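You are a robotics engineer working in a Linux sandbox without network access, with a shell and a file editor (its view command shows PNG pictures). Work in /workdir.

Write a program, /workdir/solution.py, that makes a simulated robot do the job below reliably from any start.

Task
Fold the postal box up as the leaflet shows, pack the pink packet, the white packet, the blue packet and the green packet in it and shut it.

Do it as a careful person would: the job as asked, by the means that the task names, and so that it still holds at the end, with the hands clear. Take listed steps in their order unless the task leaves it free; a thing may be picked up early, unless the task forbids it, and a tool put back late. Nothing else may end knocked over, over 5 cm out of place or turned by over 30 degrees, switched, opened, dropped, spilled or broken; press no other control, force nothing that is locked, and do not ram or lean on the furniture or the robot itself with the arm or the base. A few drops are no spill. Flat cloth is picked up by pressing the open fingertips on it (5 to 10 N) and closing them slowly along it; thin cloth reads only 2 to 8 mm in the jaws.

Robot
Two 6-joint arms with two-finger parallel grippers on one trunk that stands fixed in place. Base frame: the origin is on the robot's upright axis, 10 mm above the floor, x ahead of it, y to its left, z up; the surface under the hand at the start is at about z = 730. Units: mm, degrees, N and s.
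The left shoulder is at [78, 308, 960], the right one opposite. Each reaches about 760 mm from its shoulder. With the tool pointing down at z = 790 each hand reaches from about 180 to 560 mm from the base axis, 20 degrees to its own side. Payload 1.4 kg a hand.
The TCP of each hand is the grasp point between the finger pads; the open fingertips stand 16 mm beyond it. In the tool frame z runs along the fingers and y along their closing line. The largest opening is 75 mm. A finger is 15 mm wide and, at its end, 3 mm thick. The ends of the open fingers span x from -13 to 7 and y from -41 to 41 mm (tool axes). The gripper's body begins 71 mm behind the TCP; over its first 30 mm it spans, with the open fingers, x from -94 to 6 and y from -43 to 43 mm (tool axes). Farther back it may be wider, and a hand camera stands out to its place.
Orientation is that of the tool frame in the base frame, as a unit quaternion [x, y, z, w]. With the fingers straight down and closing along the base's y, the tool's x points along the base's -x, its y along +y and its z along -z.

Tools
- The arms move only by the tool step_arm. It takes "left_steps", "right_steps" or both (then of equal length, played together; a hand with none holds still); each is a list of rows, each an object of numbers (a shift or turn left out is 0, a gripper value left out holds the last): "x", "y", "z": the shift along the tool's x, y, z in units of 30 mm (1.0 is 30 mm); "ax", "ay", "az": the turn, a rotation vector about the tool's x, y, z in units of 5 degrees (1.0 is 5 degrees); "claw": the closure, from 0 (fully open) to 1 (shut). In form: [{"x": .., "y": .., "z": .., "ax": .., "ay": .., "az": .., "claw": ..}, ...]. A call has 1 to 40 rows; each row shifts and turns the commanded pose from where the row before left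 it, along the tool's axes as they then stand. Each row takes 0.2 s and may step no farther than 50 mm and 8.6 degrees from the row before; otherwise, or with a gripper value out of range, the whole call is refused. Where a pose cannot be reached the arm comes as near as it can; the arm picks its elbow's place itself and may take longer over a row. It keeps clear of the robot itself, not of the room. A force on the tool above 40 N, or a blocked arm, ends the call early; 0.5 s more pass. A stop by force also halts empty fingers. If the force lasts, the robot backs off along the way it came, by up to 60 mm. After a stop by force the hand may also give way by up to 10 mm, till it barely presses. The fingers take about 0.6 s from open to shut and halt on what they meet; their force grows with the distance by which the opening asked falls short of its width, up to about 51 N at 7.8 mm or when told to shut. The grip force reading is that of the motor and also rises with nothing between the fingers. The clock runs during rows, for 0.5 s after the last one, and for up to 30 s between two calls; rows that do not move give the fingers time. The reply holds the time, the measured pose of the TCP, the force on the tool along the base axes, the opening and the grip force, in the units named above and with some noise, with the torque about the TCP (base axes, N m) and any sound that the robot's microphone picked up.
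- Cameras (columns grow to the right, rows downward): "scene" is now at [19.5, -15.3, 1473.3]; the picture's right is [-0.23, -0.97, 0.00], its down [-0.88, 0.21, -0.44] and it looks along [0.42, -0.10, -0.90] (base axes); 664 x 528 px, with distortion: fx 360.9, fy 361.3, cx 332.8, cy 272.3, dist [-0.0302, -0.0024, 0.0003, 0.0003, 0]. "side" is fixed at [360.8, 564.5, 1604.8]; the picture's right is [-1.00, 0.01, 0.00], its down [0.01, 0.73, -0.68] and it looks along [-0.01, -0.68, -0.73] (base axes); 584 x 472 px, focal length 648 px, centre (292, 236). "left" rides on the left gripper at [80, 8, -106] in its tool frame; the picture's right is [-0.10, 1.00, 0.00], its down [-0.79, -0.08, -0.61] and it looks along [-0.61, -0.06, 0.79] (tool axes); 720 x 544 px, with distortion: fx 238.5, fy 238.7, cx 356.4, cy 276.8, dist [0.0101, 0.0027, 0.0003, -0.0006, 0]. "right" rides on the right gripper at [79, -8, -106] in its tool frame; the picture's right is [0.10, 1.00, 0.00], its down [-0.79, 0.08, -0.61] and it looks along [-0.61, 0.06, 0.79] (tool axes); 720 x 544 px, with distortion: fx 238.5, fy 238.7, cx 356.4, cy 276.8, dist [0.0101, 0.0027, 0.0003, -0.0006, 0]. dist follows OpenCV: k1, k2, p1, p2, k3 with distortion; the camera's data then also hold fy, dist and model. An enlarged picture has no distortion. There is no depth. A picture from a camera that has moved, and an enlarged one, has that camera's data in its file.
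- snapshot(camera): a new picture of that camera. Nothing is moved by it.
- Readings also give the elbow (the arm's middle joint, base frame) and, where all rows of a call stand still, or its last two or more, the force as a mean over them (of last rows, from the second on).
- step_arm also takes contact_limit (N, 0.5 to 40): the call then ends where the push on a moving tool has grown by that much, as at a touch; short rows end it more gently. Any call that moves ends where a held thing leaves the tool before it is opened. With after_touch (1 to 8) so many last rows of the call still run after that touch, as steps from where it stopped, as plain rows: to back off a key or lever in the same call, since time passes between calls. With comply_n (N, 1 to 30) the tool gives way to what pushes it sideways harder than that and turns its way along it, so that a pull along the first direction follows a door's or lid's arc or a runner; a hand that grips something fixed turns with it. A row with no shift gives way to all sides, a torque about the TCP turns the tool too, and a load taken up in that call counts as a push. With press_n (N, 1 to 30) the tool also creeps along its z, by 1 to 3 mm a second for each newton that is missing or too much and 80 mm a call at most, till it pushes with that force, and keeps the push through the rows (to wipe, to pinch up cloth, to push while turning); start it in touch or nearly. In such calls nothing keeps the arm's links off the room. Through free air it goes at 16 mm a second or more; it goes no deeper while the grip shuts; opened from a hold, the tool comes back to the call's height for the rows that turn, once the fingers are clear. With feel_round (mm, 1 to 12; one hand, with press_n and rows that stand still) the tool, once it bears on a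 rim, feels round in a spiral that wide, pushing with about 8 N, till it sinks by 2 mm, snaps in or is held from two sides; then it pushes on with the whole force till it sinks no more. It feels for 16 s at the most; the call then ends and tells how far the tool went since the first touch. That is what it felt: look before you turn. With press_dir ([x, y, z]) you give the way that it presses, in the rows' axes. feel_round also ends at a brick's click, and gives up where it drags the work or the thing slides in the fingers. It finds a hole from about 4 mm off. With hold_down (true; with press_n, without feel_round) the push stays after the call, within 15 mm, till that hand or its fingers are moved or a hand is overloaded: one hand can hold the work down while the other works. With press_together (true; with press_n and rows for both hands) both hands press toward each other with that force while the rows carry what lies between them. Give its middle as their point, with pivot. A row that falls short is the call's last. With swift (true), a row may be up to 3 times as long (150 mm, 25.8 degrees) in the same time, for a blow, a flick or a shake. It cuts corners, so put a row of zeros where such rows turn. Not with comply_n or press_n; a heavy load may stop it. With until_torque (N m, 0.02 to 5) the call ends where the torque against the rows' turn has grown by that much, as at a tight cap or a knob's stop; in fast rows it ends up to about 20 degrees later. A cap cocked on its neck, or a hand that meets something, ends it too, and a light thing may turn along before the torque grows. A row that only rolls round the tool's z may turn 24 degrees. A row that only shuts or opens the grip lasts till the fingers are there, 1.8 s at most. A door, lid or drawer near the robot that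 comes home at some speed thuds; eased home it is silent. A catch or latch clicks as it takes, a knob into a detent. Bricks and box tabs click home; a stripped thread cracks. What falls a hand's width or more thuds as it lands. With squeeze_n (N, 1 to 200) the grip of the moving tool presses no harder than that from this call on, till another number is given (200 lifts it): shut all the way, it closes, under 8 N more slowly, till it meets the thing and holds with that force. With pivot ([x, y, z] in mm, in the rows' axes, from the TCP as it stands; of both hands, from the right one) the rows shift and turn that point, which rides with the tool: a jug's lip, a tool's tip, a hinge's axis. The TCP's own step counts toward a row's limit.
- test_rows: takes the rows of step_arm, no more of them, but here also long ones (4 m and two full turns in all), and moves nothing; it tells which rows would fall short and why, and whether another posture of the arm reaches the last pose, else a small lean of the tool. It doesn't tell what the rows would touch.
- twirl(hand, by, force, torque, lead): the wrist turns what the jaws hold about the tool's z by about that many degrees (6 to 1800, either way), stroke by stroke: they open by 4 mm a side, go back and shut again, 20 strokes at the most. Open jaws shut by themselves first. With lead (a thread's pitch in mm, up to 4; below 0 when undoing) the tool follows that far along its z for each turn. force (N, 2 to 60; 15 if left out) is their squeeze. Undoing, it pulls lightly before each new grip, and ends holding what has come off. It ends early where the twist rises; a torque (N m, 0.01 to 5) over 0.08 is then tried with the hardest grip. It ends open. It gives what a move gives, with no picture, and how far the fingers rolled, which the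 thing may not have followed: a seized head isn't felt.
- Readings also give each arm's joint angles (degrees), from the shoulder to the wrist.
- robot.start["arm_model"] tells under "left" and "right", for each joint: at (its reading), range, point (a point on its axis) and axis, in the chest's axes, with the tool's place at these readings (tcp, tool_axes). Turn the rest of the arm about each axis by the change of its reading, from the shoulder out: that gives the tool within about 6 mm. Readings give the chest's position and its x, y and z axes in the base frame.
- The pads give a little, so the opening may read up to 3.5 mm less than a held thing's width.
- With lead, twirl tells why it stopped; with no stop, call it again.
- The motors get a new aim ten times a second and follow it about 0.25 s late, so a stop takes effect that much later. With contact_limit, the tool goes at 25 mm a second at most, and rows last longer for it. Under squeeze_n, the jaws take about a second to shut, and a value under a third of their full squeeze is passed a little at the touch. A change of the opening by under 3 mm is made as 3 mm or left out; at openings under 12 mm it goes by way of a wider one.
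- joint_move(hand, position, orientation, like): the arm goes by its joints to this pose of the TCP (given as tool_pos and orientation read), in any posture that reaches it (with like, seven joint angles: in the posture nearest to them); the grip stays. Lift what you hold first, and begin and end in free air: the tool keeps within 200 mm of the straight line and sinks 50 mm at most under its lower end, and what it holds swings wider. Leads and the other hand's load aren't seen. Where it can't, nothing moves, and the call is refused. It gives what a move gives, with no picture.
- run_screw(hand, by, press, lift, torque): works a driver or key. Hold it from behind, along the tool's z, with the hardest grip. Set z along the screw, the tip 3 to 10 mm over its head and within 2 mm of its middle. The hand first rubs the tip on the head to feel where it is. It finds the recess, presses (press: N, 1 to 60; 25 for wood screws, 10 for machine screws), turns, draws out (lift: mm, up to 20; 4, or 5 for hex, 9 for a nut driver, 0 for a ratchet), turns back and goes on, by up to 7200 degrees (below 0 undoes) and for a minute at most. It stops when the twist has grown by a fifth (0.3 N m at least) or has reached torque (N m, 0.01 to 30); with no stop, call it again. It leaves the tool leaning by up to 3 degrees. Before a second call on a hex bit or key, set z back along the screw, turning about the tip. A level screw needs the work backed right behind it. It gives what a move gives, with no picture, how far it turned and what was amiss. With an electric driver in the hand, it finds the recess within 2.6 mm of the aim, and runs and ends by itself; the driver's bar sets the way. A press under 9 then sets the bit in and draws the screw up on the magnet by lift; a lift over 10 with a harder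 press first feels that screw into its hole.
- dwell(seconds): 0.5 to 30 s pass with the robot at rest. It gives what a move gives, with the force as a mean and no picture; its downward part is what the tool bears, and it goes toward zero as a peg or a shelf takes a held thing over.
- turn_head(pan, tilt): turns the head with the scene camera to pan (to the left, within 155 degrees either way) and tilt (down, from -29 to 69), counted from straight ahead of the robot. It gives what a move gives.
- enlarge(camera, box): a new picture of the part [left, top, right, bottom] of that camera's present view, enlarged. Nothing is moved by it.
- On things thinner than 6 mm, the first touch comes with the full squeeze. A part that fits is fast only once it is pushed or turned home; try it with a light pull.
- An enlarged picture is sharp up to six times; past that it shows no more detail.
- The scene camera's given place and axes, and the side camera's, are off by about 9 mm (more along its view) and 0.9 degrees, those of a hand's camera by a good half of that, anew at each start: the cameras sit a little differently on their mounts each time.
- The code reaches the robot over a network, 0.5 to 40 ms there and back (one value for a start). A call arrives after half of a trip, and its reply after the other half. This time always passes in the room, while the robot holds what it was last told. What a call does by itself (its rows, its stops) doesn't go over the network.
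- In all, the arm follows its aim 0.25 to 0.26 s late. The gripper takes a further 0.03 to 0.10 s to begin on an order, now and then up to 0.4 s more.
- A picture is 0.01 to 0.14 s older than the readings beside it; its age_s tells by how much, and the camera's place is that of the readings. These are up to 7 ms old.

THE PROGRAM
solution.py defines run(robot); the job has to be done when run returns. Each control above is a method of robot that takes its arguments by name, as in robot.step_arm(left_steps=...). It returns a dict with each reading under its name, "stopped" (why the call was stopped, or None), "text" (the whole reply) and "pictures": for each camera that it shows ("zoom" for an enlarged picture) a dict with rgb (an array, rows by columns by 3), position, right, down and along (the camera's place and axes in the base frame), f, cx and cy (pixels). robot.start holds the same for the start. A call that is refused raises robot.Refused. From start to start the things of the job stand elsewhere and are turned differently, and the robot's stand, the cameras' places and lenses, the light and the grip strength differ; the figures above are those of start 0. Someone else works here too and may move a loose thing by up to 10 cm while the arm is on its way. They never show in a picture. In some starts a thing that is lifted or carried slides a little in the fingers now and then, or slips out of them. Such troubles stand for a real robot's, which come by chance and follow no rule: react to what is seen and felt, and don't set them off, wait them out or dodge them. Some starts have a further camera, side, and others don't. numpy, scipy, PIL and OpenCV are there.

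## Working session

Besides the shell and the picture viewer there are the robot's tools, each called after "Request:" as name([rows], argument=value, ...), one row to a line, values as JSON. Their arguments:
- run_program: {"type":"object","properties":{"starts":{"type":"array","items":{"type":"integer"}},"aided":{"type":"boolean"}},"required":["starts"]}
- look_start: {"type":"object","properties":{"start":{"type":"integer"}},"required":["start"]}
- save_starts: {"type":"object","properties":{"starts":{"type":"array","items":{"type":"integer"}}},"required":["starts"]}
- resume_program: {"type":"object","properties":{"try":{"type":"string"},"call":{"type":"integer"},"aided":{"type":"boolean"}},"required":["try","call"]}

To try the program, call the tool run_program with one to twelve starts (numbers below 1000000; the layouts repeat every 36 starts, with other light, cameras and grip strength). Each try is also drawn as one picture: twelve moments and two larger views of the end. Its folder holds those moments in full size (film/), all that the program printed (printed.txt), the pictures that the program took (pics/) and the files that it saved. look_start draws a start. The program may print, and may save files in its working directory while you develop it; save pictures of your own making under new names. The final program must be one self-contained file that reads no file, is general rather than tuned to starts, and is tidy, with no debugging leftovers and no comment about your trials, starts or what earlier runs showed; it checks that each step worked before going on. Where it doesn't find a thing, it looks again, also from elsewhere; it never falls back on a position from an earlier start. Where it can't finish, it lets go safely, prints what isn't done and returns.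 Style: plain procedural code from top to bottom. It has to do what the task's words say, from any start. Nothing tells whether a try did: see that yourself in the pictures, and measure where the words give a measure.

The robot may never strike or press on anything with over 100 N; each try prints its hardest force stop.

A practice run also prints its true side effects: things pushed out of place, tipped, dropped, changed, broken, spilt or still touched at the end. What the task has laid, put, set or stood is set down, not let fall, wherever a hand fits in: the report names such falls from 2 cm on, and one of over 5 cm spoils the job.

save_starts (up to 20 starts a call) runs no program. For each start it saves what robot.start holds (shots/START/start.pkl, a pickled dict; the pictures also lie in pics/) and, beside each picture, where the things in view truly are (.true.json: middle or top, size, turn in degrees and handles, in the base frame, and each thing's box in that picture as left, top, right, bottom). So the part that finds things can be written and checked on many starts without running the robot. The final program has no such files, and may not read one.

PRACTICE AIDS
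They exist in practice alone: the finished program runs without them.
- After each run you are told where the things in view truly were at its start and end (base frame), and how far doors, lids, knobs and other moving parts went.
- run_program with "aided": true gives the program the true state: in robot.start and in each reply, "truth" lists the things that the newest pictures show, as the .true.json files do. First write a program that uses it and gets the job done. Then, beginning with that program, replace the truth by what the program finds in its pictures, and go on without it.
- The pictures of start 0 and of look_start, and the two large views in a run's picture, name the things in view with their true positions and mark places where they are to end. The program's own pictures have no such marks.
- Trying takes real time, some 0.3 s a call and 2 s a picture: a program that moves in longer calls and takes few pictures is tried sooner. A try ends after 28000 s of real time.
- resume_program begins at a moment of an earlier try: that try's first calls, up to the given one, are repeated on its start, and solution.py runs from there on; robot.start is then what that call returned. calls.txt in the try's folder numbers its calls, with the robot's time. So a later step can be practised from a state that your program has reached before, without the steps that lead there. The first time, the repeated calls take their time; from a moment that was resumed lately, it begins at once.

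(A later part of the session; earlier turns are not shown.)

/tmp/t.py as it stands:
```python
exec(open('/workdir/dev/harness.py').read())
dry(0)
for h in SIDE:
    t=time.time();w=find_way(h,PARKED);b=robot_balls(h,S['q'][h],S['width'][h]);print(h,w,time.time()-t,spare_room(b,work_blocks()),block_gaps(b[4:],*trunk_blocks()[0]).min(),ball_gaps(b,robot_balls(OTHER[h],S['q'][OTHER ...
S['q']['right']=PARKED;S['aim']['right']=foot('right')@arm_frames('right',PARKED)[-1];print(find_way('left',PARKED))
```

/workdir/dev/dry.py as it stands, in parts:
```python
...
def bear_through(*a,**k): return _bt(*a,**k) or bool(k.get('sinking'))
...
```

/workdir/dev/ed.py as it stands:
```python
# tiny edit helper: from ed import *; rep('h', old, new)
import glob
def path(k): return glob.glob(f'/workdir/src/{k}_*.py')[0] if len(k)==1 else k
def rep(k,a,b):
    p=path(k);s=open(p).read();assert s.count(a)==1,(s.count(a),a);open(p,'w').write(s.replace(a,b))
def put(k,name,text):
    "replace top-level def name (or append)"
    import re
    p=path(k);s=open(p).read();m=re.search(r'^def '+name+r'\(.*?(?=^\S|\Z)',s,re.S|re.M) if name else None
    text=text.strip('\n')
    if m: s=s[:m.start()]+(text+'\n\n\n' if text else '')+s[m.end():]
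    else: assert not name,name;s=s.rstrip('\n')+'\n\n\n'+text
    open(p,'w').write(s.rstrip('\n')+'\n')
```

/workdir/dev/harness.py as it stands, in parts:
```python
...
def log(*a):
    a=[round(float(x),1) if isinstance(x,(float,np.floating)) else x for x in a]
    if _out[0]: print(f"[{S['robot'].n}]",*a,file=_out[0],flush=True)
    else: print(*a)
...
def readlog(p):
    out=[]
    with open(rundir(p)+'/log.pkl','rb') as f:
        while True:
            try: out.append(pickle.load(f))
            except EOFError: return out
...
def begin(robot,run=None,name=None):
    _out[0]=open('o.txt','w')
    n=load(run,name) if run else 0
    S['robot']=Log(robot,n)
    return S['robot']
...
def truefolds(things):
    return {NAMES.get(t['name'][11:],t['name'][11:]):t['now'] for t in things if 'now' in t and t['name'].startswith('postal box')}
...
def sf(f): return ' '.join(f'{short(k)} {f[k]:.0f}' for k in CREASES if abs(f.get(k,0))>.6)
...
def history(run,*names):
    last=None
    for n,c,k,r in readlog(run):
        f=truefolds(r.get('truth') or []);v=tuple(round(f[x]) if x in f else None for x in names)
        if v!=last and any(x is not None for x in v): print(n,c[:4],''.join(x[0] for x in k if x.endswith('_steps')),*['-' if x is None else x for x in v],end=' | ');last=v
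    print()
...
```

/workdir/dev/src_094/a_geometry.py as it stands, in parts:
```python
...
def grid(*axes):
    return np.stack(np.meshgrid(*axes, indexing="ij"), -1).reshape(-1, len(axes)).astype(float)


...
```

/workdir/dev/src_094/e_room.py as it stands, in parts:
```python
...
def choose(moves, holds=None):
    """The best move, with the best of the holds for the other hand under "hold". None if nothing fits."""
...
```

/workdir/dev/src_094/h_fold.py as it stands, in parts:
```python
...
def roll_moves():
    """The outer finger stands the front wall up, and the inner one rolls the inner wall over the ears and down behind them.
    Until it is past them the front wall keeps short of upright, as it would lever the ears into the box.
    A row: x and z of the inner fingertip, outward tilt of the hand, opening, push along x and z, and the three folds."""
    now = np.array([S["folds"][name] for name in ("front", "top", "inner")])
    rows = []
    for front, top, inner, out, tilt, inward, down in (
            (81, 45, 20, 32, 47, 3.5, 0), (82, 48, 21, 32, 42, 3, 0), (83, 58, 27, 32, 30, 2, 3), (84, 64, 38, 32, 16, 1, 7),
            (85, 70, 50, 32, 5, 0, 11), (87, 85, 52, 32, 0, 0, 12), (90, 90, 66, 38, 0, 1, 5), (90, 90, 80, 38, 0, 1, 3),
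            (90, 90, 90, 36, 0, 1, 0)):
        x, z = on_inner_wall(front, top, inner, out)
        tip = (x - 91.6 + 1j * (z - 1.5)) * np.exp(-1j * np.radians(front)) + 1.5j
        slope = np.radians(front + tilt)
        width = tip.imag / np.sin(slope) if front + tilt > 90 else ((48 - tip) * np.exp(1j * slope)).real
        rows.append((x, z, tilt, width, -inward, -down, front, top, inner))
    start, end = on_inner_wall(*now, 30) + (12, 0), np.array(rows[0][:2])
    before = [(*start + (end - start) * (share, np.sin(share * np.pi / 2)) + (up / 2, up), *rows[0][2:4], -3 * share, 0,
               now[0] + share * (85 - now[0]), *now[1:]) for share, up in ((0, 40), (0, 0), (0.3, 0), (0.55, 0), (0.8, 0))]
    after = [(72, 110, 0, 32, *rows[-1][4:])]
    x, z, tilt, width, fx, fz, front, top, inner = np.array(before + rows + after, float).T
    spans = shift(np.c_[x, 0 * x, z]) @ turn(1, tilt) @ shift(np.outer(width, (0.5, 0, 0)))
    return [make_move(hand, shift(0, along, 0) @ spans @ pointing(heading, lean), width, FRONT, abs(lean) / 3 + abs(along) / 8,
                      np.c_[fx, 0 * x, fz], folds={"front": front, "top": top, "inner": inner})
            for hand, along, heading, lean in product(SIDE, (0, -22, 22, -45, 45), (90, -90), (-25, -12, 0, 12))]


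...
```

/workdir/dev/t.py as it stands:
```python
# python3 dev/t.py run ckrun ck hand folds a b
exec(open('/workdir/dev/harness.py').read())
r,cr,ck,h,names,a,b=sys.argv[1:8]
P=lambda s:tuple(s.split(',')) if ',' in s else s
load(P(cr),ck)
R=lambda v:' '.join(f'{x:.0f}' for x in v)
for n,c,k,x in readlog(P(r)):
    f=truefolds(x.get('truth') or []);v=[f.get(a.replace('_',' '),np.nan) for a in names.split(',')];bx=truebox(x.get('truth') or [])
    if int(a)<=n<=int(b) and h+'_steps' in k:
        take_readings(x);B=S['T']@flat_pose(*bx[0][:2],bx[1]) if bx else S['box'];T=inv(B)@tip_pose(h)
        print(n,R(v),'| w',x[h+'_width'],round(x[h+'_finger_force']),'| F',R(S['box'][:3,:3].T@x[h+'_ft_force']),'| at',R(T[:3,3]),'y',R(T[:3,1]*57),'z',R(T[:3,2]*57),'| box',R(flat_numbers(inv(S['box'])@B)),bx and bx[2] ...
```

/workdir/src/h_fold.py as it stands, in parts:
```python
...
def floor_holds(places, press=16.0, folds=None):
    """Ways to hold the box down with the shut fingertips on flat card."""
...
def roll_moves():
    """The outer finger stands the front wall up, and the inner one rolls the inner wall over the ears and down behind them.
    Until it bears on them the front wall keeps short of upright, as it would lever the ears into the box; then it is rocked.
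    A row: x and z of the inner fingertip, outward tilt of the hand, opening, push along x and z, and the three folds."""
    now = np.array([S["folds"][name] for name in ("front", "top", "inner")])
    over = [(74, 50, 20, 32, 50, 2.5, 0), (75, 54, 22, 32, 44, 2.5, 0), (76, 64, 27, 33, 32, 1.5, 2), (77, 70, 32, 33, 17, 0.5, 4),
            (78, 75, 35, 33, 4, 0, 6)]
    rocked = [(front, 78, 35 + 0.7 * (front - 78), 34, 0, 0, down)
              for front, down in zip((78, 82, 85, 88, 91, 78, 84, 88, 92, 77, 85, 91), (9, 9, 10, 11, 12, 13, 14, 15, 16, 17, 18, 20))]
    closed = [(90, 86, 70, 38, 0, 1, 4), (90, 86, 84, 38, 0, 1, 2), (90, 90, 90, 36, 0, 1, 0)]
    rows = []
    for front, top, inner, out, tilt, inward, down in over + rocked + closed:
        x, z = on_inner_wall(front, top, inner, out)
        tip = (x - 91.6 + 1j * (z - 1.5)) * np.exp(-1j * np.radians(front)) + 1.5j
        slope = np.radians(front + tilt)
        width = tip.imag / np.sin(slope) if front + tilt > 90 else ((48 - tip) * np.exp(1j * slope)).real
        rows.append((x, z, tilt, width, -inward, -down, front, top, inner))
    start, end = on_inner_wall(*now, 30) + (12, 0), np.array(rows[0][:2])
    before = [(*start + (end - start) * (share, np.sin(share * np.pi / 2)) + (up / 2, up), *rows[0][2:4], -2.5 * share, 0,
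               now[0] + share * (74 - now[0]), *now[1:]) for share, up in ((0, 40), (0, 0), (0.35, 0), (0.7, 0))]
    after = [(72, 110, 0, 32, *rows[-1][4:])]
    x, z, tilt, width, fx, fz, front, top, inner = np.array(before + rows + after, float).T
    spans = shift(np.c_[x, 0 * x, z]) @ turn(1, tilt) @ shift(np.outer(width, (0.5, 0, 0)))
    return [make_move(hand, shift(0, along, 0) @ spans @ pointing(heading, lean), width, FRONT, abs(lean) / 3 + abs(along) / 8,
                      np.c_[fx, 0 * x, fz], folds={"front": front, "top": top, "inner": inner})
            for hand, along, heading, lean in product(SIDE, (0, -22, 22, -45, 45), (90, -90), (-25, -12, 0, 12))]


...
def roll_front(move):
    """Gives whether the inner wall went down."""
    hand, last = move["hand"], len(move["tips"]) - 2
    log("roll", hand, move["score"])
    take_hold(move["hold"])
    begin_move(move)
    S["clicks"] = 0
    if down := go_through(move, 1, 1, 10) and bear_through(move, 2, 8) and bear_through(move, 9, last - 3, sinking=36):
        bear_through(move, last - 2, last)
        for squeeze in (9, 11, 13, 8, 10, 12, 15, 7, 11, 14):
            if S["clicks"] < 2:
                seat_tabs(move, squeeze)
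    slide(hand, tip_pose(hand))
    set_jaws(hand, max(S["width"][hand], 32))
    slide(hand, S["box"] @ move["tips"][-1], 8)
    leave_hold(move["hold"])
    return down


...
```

Request:
run_program(starts=[40,46], aided=true)

```text
start 40: the program ran to its end; ended at 1997 s after 1002 calls; force stops 0; side effects: none; picture: runs/095_start40/film.png
truly, at the start (base frame, mm): postal box middle [329.0, -224.0, 736.0], turned 128.0 degrees; packet middle [633.0, 78.0, 748.0], turned -13.0 degrees; postal box inside top [327.0, -225.0, 738.0], turned 128.0 degrees; packet middle [530.0, -27.0, 744.0], turned -97.0 degrees; packet middle [600.0, -155.0, 745.0], turned 167.0 degrees; packet middle [720.0, -71.0, 749.0], turned 6.0 degrees; postal box back wall middle [237.0, -295.0, 736.0], turned to -0.0 degrees (shut 90.0, open 0.0); postal box left side middle [409.0, -327.0, 736.0], turned to 0.0 degrees (shut 90.0, open 0.0); postal box right side middle [249.0, -121.0, 736.0], turned to 0.0 degrees (shut 90.0, open 0.0); postal box left back ear middle [318.0, -398.0, 736.0], turned to 0.0 degrees (shut 90.0, open 0.0); postal box front wall middle [420.0, -153.0, 736.0], turned to -0.0 degrees (shut 90.0, open 0.0); postal box right back ear middle [158.0, -191.0, 736.0], turned to 0.0 degrees (shut 90.0, open 0.0); postal box right front ear middle [342.0, -49.0, 736.0], turned to -0.0 degrees (shut 90.0, open 0.0); postal box wall top middle [442.0, -136.0, 736.0], turned to -0.0 degrees (shut 90.0, open 0.0); postal box lid middle [150.0, -363.0, 736.0], turned to 0.0 degrees (shut 90.0, open 0.0); postal box left front ear middle [502.0, -255.0, 736.0], turned to -0.0 degrees (shut 90.0, open 0.0)
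truly, at the end (base frame, mm): postal box middle [351.0, -145.0, 736.0], turned 136.0 degrees; packet middle [633.0, 78.0, 748.0], turned -13.0 degrees; postal box inside top [350.0, -146.0, 738.0], turned 136.0 degrees; packet middle [266.0, -661.0, 744.0], turned 119.0 degrees; packet middle [326.0, -750.0, 745.0], turned 122.0 degrees; packet middle [720.0, -71.0, 749.0], turned 6.0 degrees; postal box left lid wing middle [280.0, -394.0, 736.0], turned to 0.1 degrees (shut 90.0, open 0.0); postal box lid flap middle [122.0, -385.0, 736.0], turned to 0.1 degrees (shut 90.0, open 0.0); postal box left back ear middle [353.0, -273.0, 768.0], turned to 83.8 degrees (shut 90.0, open 0.0); postal box lid middle [195.0, -309.0, 736.0], turned to -0.0 degrees (shut 90.0, open 0.0); postal box back wall middle [271.0, -229.0, 736.0], turned to 0.0 degrees (shut 90.0, open 0.0); postal box leaflet middle [604.0, -489.0, 868.0], turned -148.0 degrees; postal box left side middle [434.0, -224.0, 759.0], turned to 69.8 degrees (shut 90.0, open 0.0); postal box right lid wing middle [106.0, -228.0, 737.0], turned to 0.3 degrees (shut 90.0, open 0.0); postal box right back ear middle [222.0, -152.0, 767.0], turned to 77.1 degrees (shut 90.0, open 0.0)
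truly, parts that move: postal box back wall turns from 90 (shut) to 0 (open) degrees: -0 at the start, -0.2 to 0.4 on the way, 0 at the end; postal box left side turns from 90 (shut) to 0 (open) degrees: 0 at the start, 0 to 134 on the way, 69.8 at the end; postal box right side turns from 90 (shut) to 0 (open) degrees: 0 at the start, 0 to 135.2 on the way, 71.7 at the end; postal box left back ear turns from 90 (shut) to 0 (open) degrees: 0 at the start, 0 to 158.1 on the way, 83.8 at the end; postal box front wall turns from 90 (shut) to 0 (open) degrees: -0 at the start, -0.1 to 96 on the way, 54.7 at the end; postal box right back ear turns from 90 (shut) to 0 (open) degrees: 0 at the start, -1.5 to 146.3 on the way, 77.1 at the end; postal box right front ear turns from 90 (shut) to 0 (open) degrees: -0 at the start, -1.5 to 148.1 on the way, 77.8 at the end; postal box wall top turns from 90 (shut) to 0 (open) degrees: -0 at the start, -0 to 103 on the way, 54.6 at the end

start 46: the program ran to its end; ended at 1800 s after 910 calls; force stops 0; side effects: none; picture: runs/095_start46/film.png
truly, at the start (base frame, mm): postal box middle [354.0, -9.0, 735.0], turned 145.0 degrees; packet middle [422.0, 232.0, 747.0], turned -37.0 degrees; postal box inside top [353.0, -10.0, 737.0], turned 145.0 degrees; packet middle [603.0, 156.0, 743.0], turned -66.0 degrees; packet middle [684.0, 311.0, 744.0], turned 16.0 degrees; packet middle [526.0, 267.0, 748.0], turned 94.0 degrees; postal box back wall middle [287.0, -104.0, 735.0], turned to -0.0 degrees (shut 90.0, open 0.0); postal box right back ear middle [181.0, -28.0, 735.0], turned to 0.0 degrees (shut 90.0, open 0.0); postal box right side middle [247.0, 66.0, 735.0], turned to 0.0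 degrees (shut 90.0, open 0.0); postal box lid middle [223.0, -194.0, 735.0], turned to 0.0 degrees (shut 90.0, open 0.0); postal box right lid wing middle [123.0, -127.0, 735.0], turned to 0.0 degrees (shut 90.0, open 0.0); postal box left back ear middle [394.0, -178.0, 735.0], turned to 0.0 degrees (shut 90.0, open 0.0); postal box left side middle [461.0, -84.0, 735.0], turned to 0.0 degrees (shut 90.0, open 0.0); postal box front wall middle [421.0, 85.0, 735.0], turned to -0.0 degrees (shut 90.0, open 0.0); postal box right front ear middle [315.0, 162.0, 735.0], turned to -0.0 degrees (shut 90.0, open 0.0); postal box left lid wing middle [320.0, -266.0, 735.0], turned to 0.0 degrees (shut 90.0, open 0.0)
truly, at the end (base frame, mm): postal box middle [359.0, -90.0, 735.0], turned 156.0 degrees; packet middle [422.0, 232.0, 747.0], turned -37.0 degrees; postal box inside top [358.0, -91.0, 737.0], turned 156.0 degrees; packet middle [603.0, 156.0, 743.0], turned -66.0 degrees; packet middle [684.0, 311.0, 744.0], turned 16.0 degrees; packet middle [526.0, 267.0, 748.0], turned 94.0 degrees; postal box lid flap middle [225.0, -394.0, 735.0], turned to 0.1 degrees (shut 90.0, open 0.0); plywood divider middle [159.0, -670.0, 792.0], turned -120.0 degrees; plywood divider middle [139.0, -703.0, 792.0], turned -120.0 degrees; postal box left lid wing middle [377.0, -348.0, 735.0], turned to 0.2 degrees (shut 90.0, open 0.0); postal box lid middle [268.0, -297.0, 735.0], turned to -0.0 degrees (shut 90.0, open 0.0); plywood divider middle [120.0, -736.0, 792.0], turned -120.0 degrees; postal box right lid wing middle [156.0, -251.0, 735.0], turned to 0.2 degrees (shut 90.0, open 0.0); plywood divider middle [101.0, -769.0, 792.0], turned -120.0 degrees; divider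 holder middle [120.0, -736.0, 746.0], turned -120.0 degrees; postal box left back ear middle [402.0, -212.0, 766.0], turned to 76.7 degrees (shut 90.0, open 0.0)
truly, parts that move: postal box back wall turns from 90 (shut) to 0 (open) degrees: -0 at the start, -0.1 to 1.2 on the way, -0 at the end; postal box right back ear turns from 90 (shut) to 0 (open) degrees: 0 at the start, -7.9 to 156.4 on the way, 81.9 at the end; postal box right side turns from 90 (shut) to 0 (open) degrees: 0 at the start, 0 to 139 on the way, 74.3 at the end; postal box lid turns from 90 (shut) to 0 (open) degrees: 0 at the start, -0.1 to 0.2 on the way, -0 at the end; postal box right lid wing turns from 90 (shut) to 0 (open) degrees: 0 at the start, 0 to 0.2 on the way, 0.2 at the end; postal box left back ear turns from 90 (shut) to 0 (open) degrees: 0 at the start, -3.8 to 145.9 on the way, 76.7 at the end; postal box left side turns from 90 (shut) to 0 (open) degrees: 0 at the start, 0 to 136.6 on the way, 72.2 at the end; postal box front wall turns from 90 (shut) to 0 (open) degrees: -0 at the start, -0.6 to 96.5 on the way, 53.8 at the end
```

```bash
cd /workdir; dev/s 95; grep " roll " runs/095_start*/o.txt | cut -c10- | tr '\n' ' '
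```

```text
095_start40 blank 62 leaflet [560 -401 -147] 135 cal left 11 33 cal right 11 33 moved [1 0 -0] liftR59 LS 12; liftR59 LS 22; liftR59 LS 33; nipR59 LS 54; nipR59 LS 71; place[470 -190 42] 25 aside white [537 -21 86] right [280 -660 -58] 54 there white [10 1 -2] grip white right 54 42 put white 42 [-329 -330 6] [-329 -334 6] aside blue [608 -149 165] right [340 -750 -58] 54 there blue [-4 -3 1] grip blue right 54 46 put blue 46 [-340 -439 6] [-341 -441 6] tow LS 71; liftR45 RS 17; liftR45 RS 26; liftR59 RS 39; nipR59 RS 59; nipR59 RS 70; <0@303 497s>
 place[370 -170 30] 28 tow LS 73; pushR40 LS 67/61 LFE 77;  pushL47 RFE 78;  pushR40 LBE 86;  place[450 -30 96] 27 tow RS 71; pushR42 RBE 79; <4@418 818s>
 LS 72; RS 71; place[390 -150 48] 39 tow RS 72 RFE 72/77; liftR52 inner 11; liftR56 inner 20; pushL38 front 48 top 8/3 inner 20/24; top 10/3 inner 19/24 LS 72 LFE 74/79; top 10/3 inner 19/24 RS 72 RFE 73/78; leadL28 front 36 top 49/54 inner 27/20; inner 29/20 LS 73; inner 29/20 RS 73; rollL41 front 53 top 50/54 inner 29/24 LFE 95/79; top 50/54 inner 29/24 LS 72 LFE 98/79; top 50/54 inner 28/24 RS 72 LFE 83/78; rollL41 front 52 inner 31/24 LFE 98/79; inner 31/24 LS 73 LFE 99/79; inner 30/24 RS 73 LFE 101/78; rollL41 front 54 top 51/55 inner 30/24 RFE 73/78 LFE 101/79; top 50/54 inner 29/24 LS 73 LFE 99/79; top 50/54 RS 73 LFE 99/78; rollL41 front 54 top 51/55 inner 30/24 RFE 73/78 LFE 101/79; top 50/54 inner 29/24 LS 72 LFE 99/79; top 50/54 inner 29/24 RS 73 LFE 99/78; rollL41 front 56 top 50/55 inner 29/24 LFE 99/79; inner 30/24 LS 74/70 LFE 99/79; top 50/54 inner 29/24 RS 73 LFE 99/78; rollL41 front 57 top 49/55 inner 26 LFE 99/79; top 50/54 LS 73 LFE 101/79; top 49/54 RS 74 LFE 99/78; rollL41 front 56 top 50/55 inner 28/24 LFE 101/79; top 49/54 LS 72 LFE 99/79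; top 49/54 RS 74 LFE 98/78; rollL41 front 58 top 49/55 inner 27 LFE 99/79; GIVEUP@1002 the front walls tabs do not lock
095_start46 blank 75 leaflet [573 -191 -125] 133 cal left 11 35 cal right 11 36 moved [0 0 -0] liftR59 LS 21; liftR59 LS 34; nipR59 LS 55; nipL59 LS 72; place[370 -190 60] 40 tow LS 73; liftR56 RS 23; liftR52 RS 34; nipR59 RS 57; nipR59 RS 73; <0@247 397s>
 pushR32 LFE 77;  pushL46 RFE 78;  pushR38 LBE 78;  place[450 -50 42] 27 tow RS 76; pushL31 RBE 83; <4@353 706s>
 LS 73; RS 76; liftL41 inner 12; place[370 -110 72] 35 tow RS 73 RFE 74/78; pushL41 front 50 inner 16 RFE 74/78; LS 73; RS 73; leadL26 front 36 top 47/57 inner 22/14; top 47/57 inner 22/14 LS 74; top 47/57 inner 22/14 RS 73; rollL37 front 52 top 48/57 inner 24/15 LFE 94/78; top 47/57 inner 23/15 LS 74; top 47/57 inner 22/15 RS 73; rollL37 front 53 top 48/57 inner 24/15 LFE 94/78; top 48/57 inner 24/15 LS 74; top 48/57 inner 23/15 RS 74; rollL37 front 53 top 48/57 inner 24/15 LFE 94/78; top 48/57 inner 23/15 LS 75 LFE 94/78; top 47/57 inner 22/15 RS 74; rollL37 front 53 top 48/57 inner 24/15 LFE 92/78; top 48/57 inner 23/15 LS 74 LFE 92/78; top 47/57 inner 22/15 RS 74; rollL37 front 55 top 48/57 inner 23/15 LFE 95/78; top 48/57 inner 23/15 LS 74 LFE 94/78; top 48/57 inner 23/15 RS 73; rollL44 front 55 top 48/57 inner 24/15 LFE 95/78; top 48/57 inner 24/15 LS 74 LFE 95/78; top 47/57 inner 23/15 RS 74; rollL47 front 54 top 48/57 inner 25/15 LFE 95/78; top 48/57 inner 25/15 LS 74 LFE 95/78; top 48/57 inner 24/15 RS 73; rollL47 front 54 top 48/57 inner 24/15 LFE 95/78; GIVEUP@910 the front walls tabs do not lock
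start40/o.txt:[576] roll left 41.9 start40/o.txt:[633] roll left 41.9 start40/o.txt:[690] roll left 41.9 start40/o.txt:[745] roll left 41.9 start40/o.txt:[800] roll left 41.9 start40/o.txt:[855] roll left 41.9 start40/o.txt:[910] roll left 41.9 start40/o.txt:[965] roll left 41.9 start46/o.txt:[488] roll left 37.6 start46/o.txt:[543] roll left 37.6 start46/o.txt:[598] roll left 37.6 start46/o.txt:[653] roll left 37.6 start46/o.txt:[708] roll left 37.6 start46/o.txt:[763] roll left 44.4 start46/o.txt:[818] roll left 47.4 start46/o.txt:[873] roll left 47.4 
```

```bash
cd /workdir; python3 dev/t.py 95,46 95,46 488 left front,top,inner,left_front_ear,right_front_ear 494 524 | sed 's/ y .* z / z /'; echo; python3 dev/t.py 95,40 95,40 576 left front,top,inner,left_front_ear,right_front_ear 586 612| sed 's/ y .* z / z /'
```

```text
494 30 nan 14 78 78 | w 43.4 0 | F 1 -1 -0 | at 532 297 312 z 12 -4 -56 | box 1 0 0 0 
495 30 57 14 nan 78 | w 43.4 0 | F 1 0 2 | at 172 43 86 z -43 -12 -36 | box 1 0 0 0 
496 30 57 14 78 78 | w 43.4 0 | F 1 0 3 | at 153 43 46 z -43 -12 -36 | box 1 0 0 0 
497 45 59 14 78 78 | w 43.4 0 | F 3 -5 -1 | at 128 39 55 z -43 -12 -35 | box 1 0 0 0 
498 57 66 16 78 78 | w 43.4 0 | F 2 -4 -2 | at 108 40 55 z -43 -12 -36 | box 1 0 0 0 
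499 72 59 16 88 87 | w 43.5 0 | F 4 -3 -2 | at 92 40 57 z -42 -12 -36 | box 1 0 0 0 
500 78 58 16 96 95 | w 43.5 1 | F 3 -0 -1 | at 87 40 57 z -39 -12 -40 | box 1 0 0 0 
501 87 58 16 110 108 | w 43.5 0 | F 2 -3 -0 | at 80 39 56 z -30 -11 -47 | box 1 0 0 0 
502 92 60 18 120 118 | w 40.6 1 | F 2 6 7 | at 77 39 54 z -18 -11 -53 | box 1 0 0 0 
503 94 60 19 124 122 | w 40.6 0 | F 5 8 12 | at 77 39 56 z -5 -12 -55 | box 1 0 0 0 
504 94 60 21 124 122 | w 40.6 1 | F -1 3 15 | at 77 38 55 z -5 -12 -55 | box 1 0 0 0 
505 94 60 22 125 122 | w 40.6 1 | F 1 4 16 | at 77 38 55 z -2 -12 -56 | box 1 0 0 0 
506 93 61 23 125 123 | w 40.6 1 | F 0 4 16 | at 77 38 55 z -0 -12 -56 | box 1 0 0 0 
507 93 62 23 126 123 | w 40.6 0 | F -4 -1 15 | at 77 38 55 z 0 -12 -56 | box 1 0 0 0 
508 93 63 23 126 123 | w 40.5 0 | F 2 4 17 | at 77 39 54 z 0 -11 -56 | box 1 0 0 0 
509 92 71 23 126 123 | w 37.6 0 | F -2 -4 18 | at 75 39 50 z 0 -12 -56 | box 1 0 0 0 
510 92 71 23 126 123 | w 41.7 1 | F -4 -1 18 | at 79 39 49 z 0 -13 -56 | box 1 0 0 0 
511 92 72 23 127 124 | w 41.7 0 | F -0 4 21 | at 79 39 48 z 0 -12 -56 | box 1 0 0 0 
512 92 73 23 127 124 | w 38.6 0 | F 1 2 21 | at 77 39 47 z 0 -11 -56 | box 1 0 0 0 
513 92 74 23 127 124 | w 38.8 0 | F -0 -1 21 | at 76 40 47 z 0 -12 -56 | box 1 0 0 0 
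514 92 74 24 127 124 | w 41.8 0 | F -3 1 21 | at 79 39 47 z -0 -12 -56 | box 1 0 0 0 
515 92 74 24 127 124 | w 38.8 0 | F 2 5 25 | at 78 39 46 z -0 -11 -56 | box 1 0 0 0 
516 92 74 24 126 124 | w 38.8 0 | F 2 4 28 | at 76 40 46 z 0 -11 -56 | box 1 0 0 0 
517 92 74 24 126 124 | w 38.8 0 | F 0 -1 25 | at 77 42 45 z 0 -12 -56 | box 1 0 0 0 
518 91 75 23 125 102 | w 38.6 0 | F -1 -6 3 | at 74 40 51 z -1 -12 -56 | box 1 0 0 0 
519 91 75 23 125 96 | w 38.6 0 | F -1 -4 4 | at 74 40 51 z -0 -13 -56 | box 1 0 0 0 
520 51 57 15 78 78 | w 38.8 0 | F 1 3 -2 | at 84 41 111 z -0 -11 -56 | box 2 1 0 0 
523 51 57 15 78 nan | w 38.8 0 | F 3 -2 2 | at 529 297 311 z 11 -4 -56 | box 2 1 0 0 

586 56 59 23 78 78 | w 43.4 0 | F 4 -8 -3 | at 108 17 57 z -40 -23 -33 | box -1 1 0 0 
587 65 56 24 82 80 | w 43.4 0 | F 5 -5 -1 | at 97 15 59 z -39 -24 -33 | box -1 1 0 0 
588 72 55 24 91 90 | w 43.7 1 | F 5 -6 -0 | at 91 16 59 z -36 -24 -37 | box -1 1 0 0 
589 82 54 24 106 105 | w 43.7 1 | F 3 -8 3 | at 82 15 58 z -28 -24 -43 | box -1 1 0 0 
590 88 54 25 117 115 | w 40.9 1 | F 1 -6 6 | at 79 16 58 z -16 -24 -49 | box -1 1 0 0 
591 95 54 27 129 127 | w 40.9 0 | F -0 5 12 | at 74 15 56 z -6 -24 -51 | box -1 1 0 0 
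592 95 54 28 129 127 | w 40.9 2 | F -3 -1 15 | at 74 16 55 z -6 -24 -51 | box -1 1 0 0 
593 94 54 29 130 127 | w 40.9 2 | F -2 7 15 | at 75 16 56 z -1 -24 -52 | box -1 1 0 0 
594 94 55 30 130 128 | w 40.9 2 | F -4 -1 16 | at 75 16 56 z -1 -24 -52 | box -1 1 0 0 
595 94 55 30 130 128 | w 40.9 2 | F -2 9 15 | at 75 17 55 z -1 -24 -52 | box -1 1 0 0 
596 93 59 31 131 128 | w 38.4 2 | F -4 -3 15 | at 75 17 54 z -0 -24 -52 | box -1 1 0 0 
597 93 59 31 132 128 | w 38.4 2 | F -3 7 18 | at 75 17 53 z 0 -24 -52 | box -1 1 0 0 
598 92 60 31 132 129 | w 41.7 3 | F -6 -1 17 | at 78 17 52 z -1 -24 -52 | box -1 1 0 0 
599 92 60 31 132 129 | w 41.7 2 | F -4 8 20 | at 77 17 51 z -1 -24 -52 | box -1 1 0 0 
600 92 61 31 132 129 | w 39.2 2 | F -5 0 20 | at 76 18 52 z -0 -24 -52 | box -0 -0 0 0 
601 92 61 31 132 129 | w 39.2 3 | F -3 8 22 | at 75 18 51 z -0 -24 -52 | box -0 -0 0 0 
602 92 62 31 132 129 | w 42.6 3 | F -6 6 22 | at 78 18 51 z -0 -24 -52 | box -0 -0 0 0 
603 92 62 31 132 129 | w 40.0 3 | F -4 10 26 | at 77 18 49 z -0 -23 -52 | box -0 -0 0 0 
604 92 63 31 133 130 | w 37.5 3 | F -5 1 26 | at 75 21 47 z -0 -24 -52 | box -0 -0 0 0 
605 92 64 31 134 130 | w 37.5 3 | F -4 8 27 | at 75 20 43 z 0 -23 -52 | box -0 -0 0 0 
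606 92 64 31 134 130 | w 37.2 2 | F -0 -4 4 | at 71 16 54 z -1 -24 -52 | box -0 -0 0 0 
607 92 64 31 134 130 | w 37.2 2 | F 0 0 4 | at 71 16 54 z -1 -24 -52 | box -0 -0 0 0 
608 52 54 24 79 78 | w 37.0 0 | F -1 3 -4 | at 86 18 112 z -0 -24 -52 | box -0 -0 0 0 
611 52 54 24 79 nan | w 37.0 0 | F 3 -0 2 | at 397 522 311 z 12 -1 -56 | box -0 -0 0 0 
```

```bash
cd /workdir; python3 dev/t.py 90,37 90,37 s0 right left_side 345 378 | sed 's/ y .*//' | awk 'NR%1==0' | cut -c1-60 | paste - - | column -t -s$'\t'
```

```text
bash: column: command not found
```

```bash
cd /workdir; python3 dev/t.py 90,37 90,37 s0 right left_side 360 378 | sed 's/ z .*//' 
```

```text
360 78 | w 74.4 0 | F -1 -1 1 | at 4 -91 76 y -0 54 -18
361 78 | w 74.4 0 | F 2 -2 2 | at 0 -88 23 y 0 54 -17
362 78 | w 74.7 0 | F -0 -0 3 | at 2 -89 16 y 0 54 -18
363 78 | w 74.4 0 | F -0 0 17 | at 2 -87 14 y 0 54 -18
364 78 | w 73.6 0 | F -1 -2 16 | at 2 -86 13 y -0 54 -17
365 82 | w 73.6 0 | F 2 -5 16 | at 2 -83 17 y -0 52 -23
366 90 | w 68.8 0 | F 2 -5 15 | at 1 -80 17 y -0 51 -25
367 96 | w 64.8 0 | F 2 -6 15 | at 1 -78 17 y -0 50 -27
368 106 | w 56.2 0 | F 1 -6 16 | at 1 -74 15 y -0 50 -27
369 113 | w 50.0 0 | F 1 -6 16 | at -0 -71 13 y -0 50 -28
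370 118 | w 46.2 0 | F 0 -5 17 | at -0 -69 12 y -0 50 -28
371 122 | w 42.9 0 | F -1 -3 16 | at 1 -69 13 y -0 50 -28
372 133 | w 37.4 0 | F -0 -2 16 | at 1 -68 10 y -0 50 -27
373 138 | w 35.1 3 | F -2 0 17 | at 1 -68 10 y -0 51 -25
374 78 | w 71.4 0 | F -3 3 18 | at 2 -90 12 y -1 55 -16
375 78 | w 71.8 0 | F 1 -2 -0 | at 4 -91 15 y -1 54 -17
376 78 | w 71.8 0 | F 2 -1 -3 | at 3 -90 66 y -0 55 -15
377 nan | w 71.8 0 | F 3 2 -4 | at -319 -4 303 y 56 -11 2
```

```bash
cd /workdir; cat > dev/x.py <<'E'
exec(open('/workdir/dev/harness.py').read())
for d in sorted(glob.glob('/workdir/runs/*')):
    if not os.path.exists(d+'/log.pkl') or os.path.getsize(d+'/log.pkl')>4e8: continue
    r,s=os.path.basename(d).split('_start');best=(0,)
    try: L=readlog((r,s))
    except Exception: continue
    for x in L:
        if len(x)!=4 or not isinstance(x[3],dict): continue
        f=truefolds(x[3].get('truth') or [])
        v=max(f.get('left side',0),f.get('right side',0))
        if v>best[0]: best=(v,x[0],max(x[3].get('left_finger_force',0),x[3].get('right_finger_force',0)))
    if best[0]>125: print(r,best,end=' | ')
E
python3 dev/x.py
```

```text
022 (144.1, 259, 40.9) | 025 (138.9, 369, 41.6) | 067 (138.3, 188, 3.6) | 068 (139.0, 341, 3.9) | 090 (137.9, 159, 40.6) | 090 (136.9, 311, 41.5) | 092 (136.8, 246, 41.6) | 095 (135.2, 298, 41.2) | 095 (139.0, 242, 5.5) | 
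```

```bash
cd /workdir; cat > dev/e_.py <<'E'
from ed import *
import re
s=open(path('h')).read()
a=s.index('    over = [(74');b=s.index('    closed = ')
s=s[:a]+'''    over = [(55, 60, 17, 32, 52, 1.5, 0), (57, 68, 21, 32, 47, 1.5, 1), (58, 76, 25, 33, 35, 1, 2), (59, 83, 29, 35, 22, 0, 3)]
    rocked = [(front, 82, 33 + 0.2 * (front - 60), 36, max(80 - front, 0) / 2, 0, down)
              for front, down in zip((60, 66, 72, 78, 83, 87, 91, 74, 66, 72, 80, 86, 91), (6, 7, 8, 9, 10, 11, 13, 9, 9, 11, 13, 15, 17))]
'''+s[b:]
s=s.replace('-2.5 * share, 0,','-1.5 * share, 0,').replace('share * (74 - now[0])','share * (55 - now[0])').replace('((0, 40), (0, 0), (0.35, 0), (0.7, 0))','((0, 40), (0, 0), (0.5, 0))')
s=s.replace('bear_through(move, 2, 8) and bear_through(move, 9,','bear_through(move, 2, 6) and bear_through(move, 7,')
open(path('h'),'w').write(s)
E
cd dev; python3 e_.py; cd ..; cat > solution.py <<'E'
exec(open('/workdir/dev/harness.py').read())
def run(robot):
    begin(robot,(95,46),488);S['trace']=1;S['watch']=('left front ear','right front ear','left side')
    holds = floor_holds(grid((-55, -25), (-40, 0, 40)), 18)
    roll_front(choose(roll_moves(),holds));log(sf(S['robot'].folds))
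E
python3 dev/dry.py 300
```

```text
E nan RFE nan LS nan | err 0 0 -0 | F -1 -0 -3 w 16 0 | box  None
[519] 22 front 90/nan top 90/nan inner 90/nan LFE nan RFE nan LS nan | err 0 0 -0 | F -1 -0 1 w 10 0 | box  None
[520] 22 front 90/nan top 90/nan inner 90/nan LFE nan RFE nan LS nan | err 0 0 -0 | F -1 -0 -0 w 10 0 | box  None
[525] 
 dry time 0.9
```

Request:
resume_program(try="095_start46", call=488, aided=true)

```text
start 46: the program ran to its end; ended at 1064 s after 33 calls; force stops 0; side effects: none; picture: runs/096_start46/film.png
truly, at the start (base frame, mm): postal box middle [354.0, -9.0, 735.0], turned 145.0 degrees; packet middle [422.0, 232.0, 747.0], turned -37.0 degrees; postal box inside top [353.0, -10.0, 737.0], turned 145.0 degrees; packet middle [603.0, 156.0, 743.0], turned -66.0 degrees; packet middle [684.0, 311.0, 744.0], turned 16.0 degrees; packet middle [526.0, 267.0, 748.0], turned 94.0 degrees; postal box back wall middle [287.0, -104.0, 735.0], turned to -0.0 degrees (shut 90.0, open 0.0); postal box right back ear middle [181.0, -28.0, 735.0], turned to 0.0 degrees (shut 90.0, open 0.0); postal box right side middle [247.0, 66.0, 735.0], turned to 0.0 degrees (shut 90.0, open 0.0); postal box lid middle [223.0, -194.0, 735.0], turned to 0.0 degrees (shut 90.0, open 0.0); postal box right lid wing middle [123.0, -127.0, 735.0], turned to 0.0 degrees (shut 90.0, open 0.0); postal box left back ear middle [394.0, -178.0, 735.0], turned to 0.0 degrees (shut 90.0, open 0.0); postal box left side middle [461.0, -84.0, 735.0], turned to 0.0 degrees (shut 90.0, open 0.0); postal box front wall middle [421.0, 85.0, 735.0], turned to -0.0 degrees (shut 90.0, open 0.0); postal box right front ear middle [315.0, 162.0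, 735.0], turned to -0.0 degrees (shut 90.0, open 0.0); postal box left lid wing middle [320.0, -266.0, 735.0], turned to 0.0 degrees (shut 90.0, open 0.0)
truly, at the end (base frame, mm): postal box middle [359.0, -108.0, 735.0], turned 161.0 degrees; packet middle [422.0, 232.0, 747.0], turned -37.0 degrees; postal box inside top [359.0, -110.0, 737.0], turned 161.0 degrees; packet middle [603.0, 156.0, 743.0], turned -66.0 degrees; packet middle [684.0, 311.0, 744.0], turned 16.0 degrees; packet middle [526.0, 267.0, 748.0], turned 94.0 degrees; postal box inner wall middle [396.0, -4.0, 798.0], turned to 15.2 degrees (shut 90.0, open 0.0); postal box back wall middle [321.0, -218.0, 735.0], turned to -0.0 degrees (shut 90.0, open 0.0); postal box right front ear middle [310.0, 9.0, 766.0], turned to 77.9 degrees (shut 90.0, open 0.0); postal box wall top middle [400.0, 8.0, 774.0], turned to 57.1 degrees (shut 90.0, open 0.0); postal box left back ear middle [412.0, -227.0, 766.0], turned to 76.9 degrees (shut 90.0, open 0.0); postal box right back ear middle [247.0, -166.0, 766.0], turned to 82.2 degrees (shut 90.0, open 0.0); postal box front wall middle [395.0, -7.0, 753.0], turned to 47.3 degrees (shut 90.0, open 0.0); postal box left side middle [467.0, -146.0, 758.0], turned to 72.2 degrees (shut 90.0, open 0.0); postal box right side middle [253.0, -71.0, 758.0], turned to 74.3 degrees (shut 90.0, open 0.0); postal box left front ear middle [472.0, -49.0, 767.0], turned to 78.4 degrees (shut 90.0, open 0.0)
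truly, parts that move: postal box back wall turns from 90 (shut) to 0 (open) degrees: -0 at the start, -0.1 to 1.2 on the way, -0 at the end; postal box right back ear turns from 90 (shut) to 0 (open) degrees: 0 at the start, -7.9 to 156.4 on the way, 82.2 at the end; postal box right side turns from 90 (shut) to 0 (open) degrees: 0 at the start, 0 to 139 on the way, 74.3 at the end; postal box lid turns from 90 (shut) to 0 (open) degrees: 0 at the start, -0.1 to 0.2 on the way, -0 at the end; postal box right lid wing turns from 90 (shut) to 0 (open) degrees: 0 at the start, 0 to 0.1 on the way, 0.1 at the end; postal box left back ear turns from 90 (shut) to 0 (open) degrees: 0 at the start, -3.8 to 145.9 on the way, 76.9 at the end; postal box left side turns from 90 (shut) to 0 (open) degrees: 0 at the start, 0 to 136.6 on the way, 72.2 at the end; postal box front wall turns from 90 (shut) to 0 (open) degrees: -0 at the start, -0.6 to 96.5 on the way, 47.3 at the end
```

```bash
cd /workdir; dev/o
```

```text
/workdir/runs/096_start46
[488] roll left 37.6
[497] 2 front 44/46 top 47/59 inner 22/14 LFE 78 RFE 78 LS 72 | err -2 7 -2 | F -1 -0 -1 w 40 0 | box 2 -0 0 0
[498] 3 front 55/58 top 60/63 inner 17/15 LFE 78 RFE 78 LS 72 | err -1 -0 1 | F -1 -1 -0 w 40 0 | box 2 -0 0 0
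[499] 4 front 57/64 top 68/65 inner 21/16 LFE 83 RFE 81 LS 72 | err -1 -1 4 | F -1 -0 -3 w 41 1 | box 2 -0 0 0
[500] 5 front 58/73 top 76/65 inner 25/16 LFE 96 RFE 95 LS 72 | err -5 -1 7 | F 0 -0 -4 w 40 0 | box 2 -0 0 0
[501] 6 front 59/82 top 83/65 inner 29/18 LFE 111 RFE 109 LS 75 | err -7 -2 7 | F 1 -1 -9 w 44 1 | box 2 -0 0 0
[502] 6 front 59/82 top 83/66 inner 29/20 LFE 112 RFE 110 LS 76 | err -7 -2 5 | F 2 -2 -11 w 44 2 | box 2 -0 0 0
[503] 7 front 60/85 top 82/66 inner 33/20 LFE 117 RFE 115 LS 78 | err -8 -2 6 | F 4 -2 -12 w 44 3 | box 2 -0 0 0
[504] 8 front 66/84 top 82/67 inner 34/20 LFE 116 RFE 114 LS 78 | err -2 -2 9 | F 5 -1 -12 w 44 2 | box 2 -0 0 0
[505] 9 front 72/84 top 82/68 inner 35/20 LFE 117 RFE 115 LS 79 | err 3 -2 12 | F 4 -1 -13 w 44 1 | box 2 -0 0 0
[506] 10 front 78/88 top 82/70 inner 37/20 LFE 125 RFE 122 LS 84 | err 3 -1 12 | F 4 -1 -11 w 44 1 | box 2 -0 0 0
[507] 11 front 83/87 top 82/78 inner 38/21 LFE 127 RFE 123 LS 90 | err 4 0 11 | F 4 -0 -11 w 41 1 | box 2 -0 0 0
[508] 12 front 87/89 top 82/78 inner 38/21 LFE 128 RFE 124 LS 92 | err 4 -0 12 | F 2 -1 -14 w 41 0 | box 2 -0 0 0
[509] 13 front 91/89 top 82/78 inner 39/21 LFE 128 RFE 124 LS 92 | err 6 -0 15 | F 2 -1 -17 w 41 0 | box 2 -0 0 0
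[510] 14 front 74/89 top 82/78 inner 36/21 LFE 128 RFE 124 LS 92 | err -1 -1 4 | F 2 -0 -10 w 44 1 | box 2 -0 0 0
[511] 15 front 66/88 top 82/78 inner 34/21 LFE 128 RFE 124 LS 92 | err -7 -1 -1 | F 3 0 -8 w 44 2 | box 2 -0 0 0
[512] 16 front 72/88 top 82/78 inner 35/21 LFE 128 RFE 124 LS 92 | err -2 0 1 | F 4 -0 -14 w 44 1 | box 2 -0 0 0
[513] 17 front 80/88 top 82/78 inner 37/21 LFE 127 RFE 124 LS 92 | err 1 0 7 | F 3 -1 -17 w 44 0 | box 2 -0 0 0
[514] 18 front 86/88 top 82/78 inner 38/21 LFE 127 RFE 124 LS 92 | err 4 0 11 | F 2 -0 -18 w 41 0 | box 2 -0 0 0
[515] 19 front 91/88 top 82/78 inner 39/22 LFE 127 RFE 124 LS 92 | err 6 0 15 | F 2 -1 -21 w 41 0 | box 2 -0 0 0
[516] 19 front 91/88 top 82/78 inner 39/22 LFE 127 RFE 124 LS 92 | err 6 1 15 | F 1 -0 -19 w 40 0 | box 2 -0 0 0
[521] front 47 top 57 inner 15 RS 74 RFE 78 RBE 82 LS 72 LFE 78 LBE 77
```

```bash
cd /workdir; cat > dev/e_.py <<'E'
from ed import *
s=open(path('h')).read()
a=s.index('    over = [(55');b=s.index('    closed = ')
s=s[:a]+'''    over = [(78, 47, 20, 36, 47, 3, 0), (80, 52, 21, 36, 40, 2, 0), (81, 60, 27, 36, 26, 0, 3)]
    rocked = [(front, 82, 33 + 0.2 * (front - 60), 38, tilt, -outward, down) for front, tilt, outward, down in (
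        (82, 12, 2, 8), (78, 3, 5, 10), (73, 0, 6, 11), (70, 0, 5, 12), (72, 0, 2, 13), (77, 0, 0, 13), (82, 0, -1, 13), (87, 0, -1, 13),
        (91, 0, -1, 15), (76, 0, 8, 15), (70, 0, 8, 15), (66, 0, 6, 15), (72, 0, 1, 17), (79, 0, -1, 18), (85, 0, -1, 18), (91, 0, -1, 18))]
'''+s[b:]
s=s.replace('-1.5 * share, 0,','-3 * share, 0,').replace('share * (55 - now[0])','share * (78 - now[0])').replace('((0, 40), (0, 0), (0.5, 0))','((0, 40), (0, 0), (0.35, 0), (0.7, 0))')
open(path('h'),'w').write(s)
E
cd dev; python3 e_.py; cd ..; python3 -c "
exec(open('/workdir/dev/harness.py').read())
history(22,'left side','right side')" | tail -c 700
```

```text
200 step l 60 46 | 207 step r 61 46 | 208 step r 72 46 | 210 step r 83 46 | 211 step r 88 46 | 213 step r 100 46 | 214 step r 110 46 | 216 step r 115 46 | 217 step r 127 46 | 218 step r 128 46 | 219 step r 134 46 | 220 step r 135 46 | 221 step r 136 46 | 223 step r 138 46 | 224 step r 140 46 | 225 step r 142 46 | 227 step r 81 46 | 242 step l 81 61 | 244 step l 81 72 | 245 step l 81 82 | 247 step l 81 84 | 248 step l 81 92 | 250 step l 81 99 | 251 step l 81 101 | 252 step l 81 106 | 253 step l 81 117 | 254 step l 81 128 | 255 step l 81 136 | 257 step l 81 138 | 258 step l 81 142 | 259 step l 81 144 | 261 step l 81 79 | 
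```

Request:
resume_program(try="095_start46", call=488, aided=true)

```text
start 46: the program ran to its end; ended at 1075 s after 43 calls; force stops 0; side effects: none; picture: runs/097_start46/film.png
truly, at the start (base frame, mm): postal box middle [354.0, -9.0, 735.0], turned 145.0 degrees; packet middle [422.0, 232.0, 747.0], turned -37.0 degrees; postal box inside top [353.0, -10.0, 737.0], turned 145.0 degrees; packet middle [603.0, 156.0, 743.0], turned -66.0 degrees; packet middle [684.0, 311.0, 744.0], turned 16.0 degrees; packet middle [526.0, 267.0, 748.0], turned 94.0 degrees; postal box back wall middle [287.0, -104.0, 735.0], turned to -0.0 degrees (shut 90.0, open 0.0); postal box right back ear middle [181.0, -28.0, 735.0], turned to 0.0 degrees (shut 90.0, open 0.0); postal box right side middle [247.0, 66.0, 735.0], turned to 0.0 degrees (shut 90.0, open 0.0); postal box lid middle [223.0, -194.0, 735.0], turned to 0.0 degrees (shut 90.0, open 0.0); postal box right lid wing middle [123.0, -127.0, 735.0], turned to 0.0 degrees (shut 90.0, open 0.0); postal box left back ear middle [394.0, -178.0, 735.0], turned to 0.0 degrees (shut 90.0, open 0.0); postal box left side middle [461.0, -84.0, 735.0], turned to 0.0 degrees (shut 90.0, open 0.0); postal box front wall middle [421.0, 85.0, 735.0], turned to -0.0 degrees (shut 90.0, open 0.0); postal box right front ear middle [315.0, 162.0, 735.0], turned to -0.0 degrees (shut 90.0, open 0.0); postal box left lid wing middle [320.0, -266.0, 735.0], turned to 0.0 degrees (shut 90.0, open 0.0)
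truly, at the end (base frame, mm): postal box middle [358.0, -110.0, 735.0], turned 161.0 degrees; packet middle [422.0, 232.0, 747.0], turned -37.0 degrees; postal box inside top [358.0, -111.0, 737.0], turned 161.0 degrees; packet middle [603.0, 156.0, 743.0], turned -66.0 degrees; packet middle [684.0, 311.0, 744.0], turned 16.0 degrees; packet middle [526.0, 267.0, 748.0], turned 94.0 degrees; postal box inner wall middle [394.0, -6.0, 798.0], turned to 15.3 degrees (shut 90.0, open 0.0); postal box back wall middle [320.0, -219.0, 735.0], turned to 0.0 degrees (shut 90.0, open 0.0); postal box right front ear middle [309.0, 8.0, 766.0], turned to 77.9 degrees (shut 90.0, open 0.0); postal box wall top middle [399.0, 6.0, 775.0], turned to 57.1 degrees (shut 90.0, open 0.0); postal box left back ear middle [411.0, -228.0, 766.0], turned to 76.9 degrees (shut 90.0, open 0.0); postal box right back ear middle [245.0, -167.0, 766.0], turned to 82.2 degrees (shut 90.0, open 0.0); postal box front wall middle [394.0, -8.0, 753.0], turned to 48.6 degrees (shut 90.0, open 0.0); postal box left side middle [466.0, -147.0, 758.0], turned to 72.2 degrees (shut 90.0, open 0.0); postal box right side middle [252.0, -72.0, 758.0], turned to 74.3 degrees (shut 90.0, open 0.0); postal box left front ear middle [471.0, -50.0, 767.0], turned to 78.4 degrees (shut 90.0, open 0.0)
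truly, parts that move: postal box back wall turns from 90 (shut) to 0 (open) degrees: -0 at the start, -0 to -0 on the way, 0 at the end; postal box right back ear turns from 90 (shut) to 0 (open) degrees: 0 at the start, 0 to 82.2 on the way, 82.2 at the end; postal box right side turns from 90 (shut) to 0 (open) degrees: 0 at the start, 0 to 91.4 on the way, 74.3 at the end; postal box lid turns from 90 (shut) to 0 (open) degrees: 0 at the start, 0 to 0 on the way, -0 at the end; postal box right lid wing turns from 90 (shut) to 0 (open) degrees: 0 at the start, 0 to 0.1 on the way, 0.1 at the end; postal box left back ear turns from 90 (shut) to 0 (open) degrees: 0 at the start, 0 to 76.9 on the way, 76.9 at the end; postal box left side turns from 90 (shut) to 0 (open) degrees: 0 at the start, 0 to 92.1 on the way, 72.2 at the end; postal box front wall turns from 90 (shut) to 0 (open) degrees: -0 at the start, -0 to 92.1 on the way, 48.6 at the end
```

```bash
cd /workdir; dev/o | sed 's/ | box.*//;s/front/f/;s/ top [0-9]*\// t/;s/ inner [0-9]*\// i/;s/LFE //;s/RFE //' | cut -c6-
```

```text
dir/runs/097_start46
 roll left 37.6
 2 f 49/48 t59 i14 78 78 LS 72 | err -3 7 -1 | F -0 -0 -0 w 47 0
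 3 f 64/59 t65 i16 78 78 LS 72 | err -4 0 2 | F -0 -1 0 w 47 0
 4 f 78/74 t57 i16 90 89 LS 72 | err 3 -2 0 | F -3 -0 -2 w 47 0
 5 f 80/82 t57 i16 101 100 LS 72 | err 0 -2 1 | F -2 -0 -2 w 47 1
 6 f 81/89 t59 i17 113 112 LS 76 | err -1 -2 3 | F 1 -0 -4 w 45 1
 6 f 81/89 t59 i18 114 113 LS 76 | err -1 -2 1 | F 1 0 -4 w 45 1
 7 f 82/92 t61 i20 121 120 LS 80 | err 1 -2 19 | F 3 0 -11 w 42 2
 8 f 78/92 t63 i21 123 120 LS 82 | err 1 -1 13 | F 6 0 -12 w 45 2
 9 f 73/75 t86 i25 109 101 LS 92 | err 9 -1 4 | F 6 1 -9 w 45 2
 10 f 70/75 t86 i25 109 89 LS 92 | err 6 -1 2 | F 3 1 -11 w 45 0
 11 f 72/75 t86 i25 109 89 LS 92 | err 3 -0 2 | F -0 2 -14 w 45 0
 12 f 77/76 t86 i25 109 89 LS 92 | err 5 -0 6 | F -3 1 -15 w 44 0
 13 f 82/77 t85 i25 109 90 LS 92 | err 7 -0 9 | F -5 1 -16 w 44 0
 14 f 87/79 t84 i25 109 92 LS 92 | err 7 -0 13 | F -6 1 -16 w 43 0
 15 f 91/80 t84 i25 109 92 LS 92 | err 8 0 15 | F -7 1 -18 w 43 0
 16 f 76/80 t83 i26 109 92 LS 92 | err 5 0 4 | F 2 1 -16 w 46 0
 17 f 70/80 t83 i26 109 92 LS 92 | err -0 0 -1 | F 2 1 -16 w 46 0
 18 f 66/81 t83 i26 109 92 LS 92 | err -5 0 -4 | F 1 1 -15 w 46 0
 19 f 72/81 t83 i26 109 93 LS 92 | err -4 0 -1 | F -4 1 -21 w 45 0
 20 f 79/81 t83 i26 109 93 LS 92 | err 0 0 5 | F -5 0 -20 w 45 0
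 21 f 85/82 t82 i26 109 93 LS 92 | err 3 0 9 | F -6 1 -20 w 44 0
 22 f 91/82 t82 i27 109 93 LS 92 | err 4 0 14 | F -7 1 -21 w 41 1
 22 f 91/82 t81 i28 109 93 LS 92 | err 4 0 14 | F -7 1 -19 w 41 2
 f 49 top 57 inner 15 RS 74 78 RBE 82 LS 72 78 LBE 77
```

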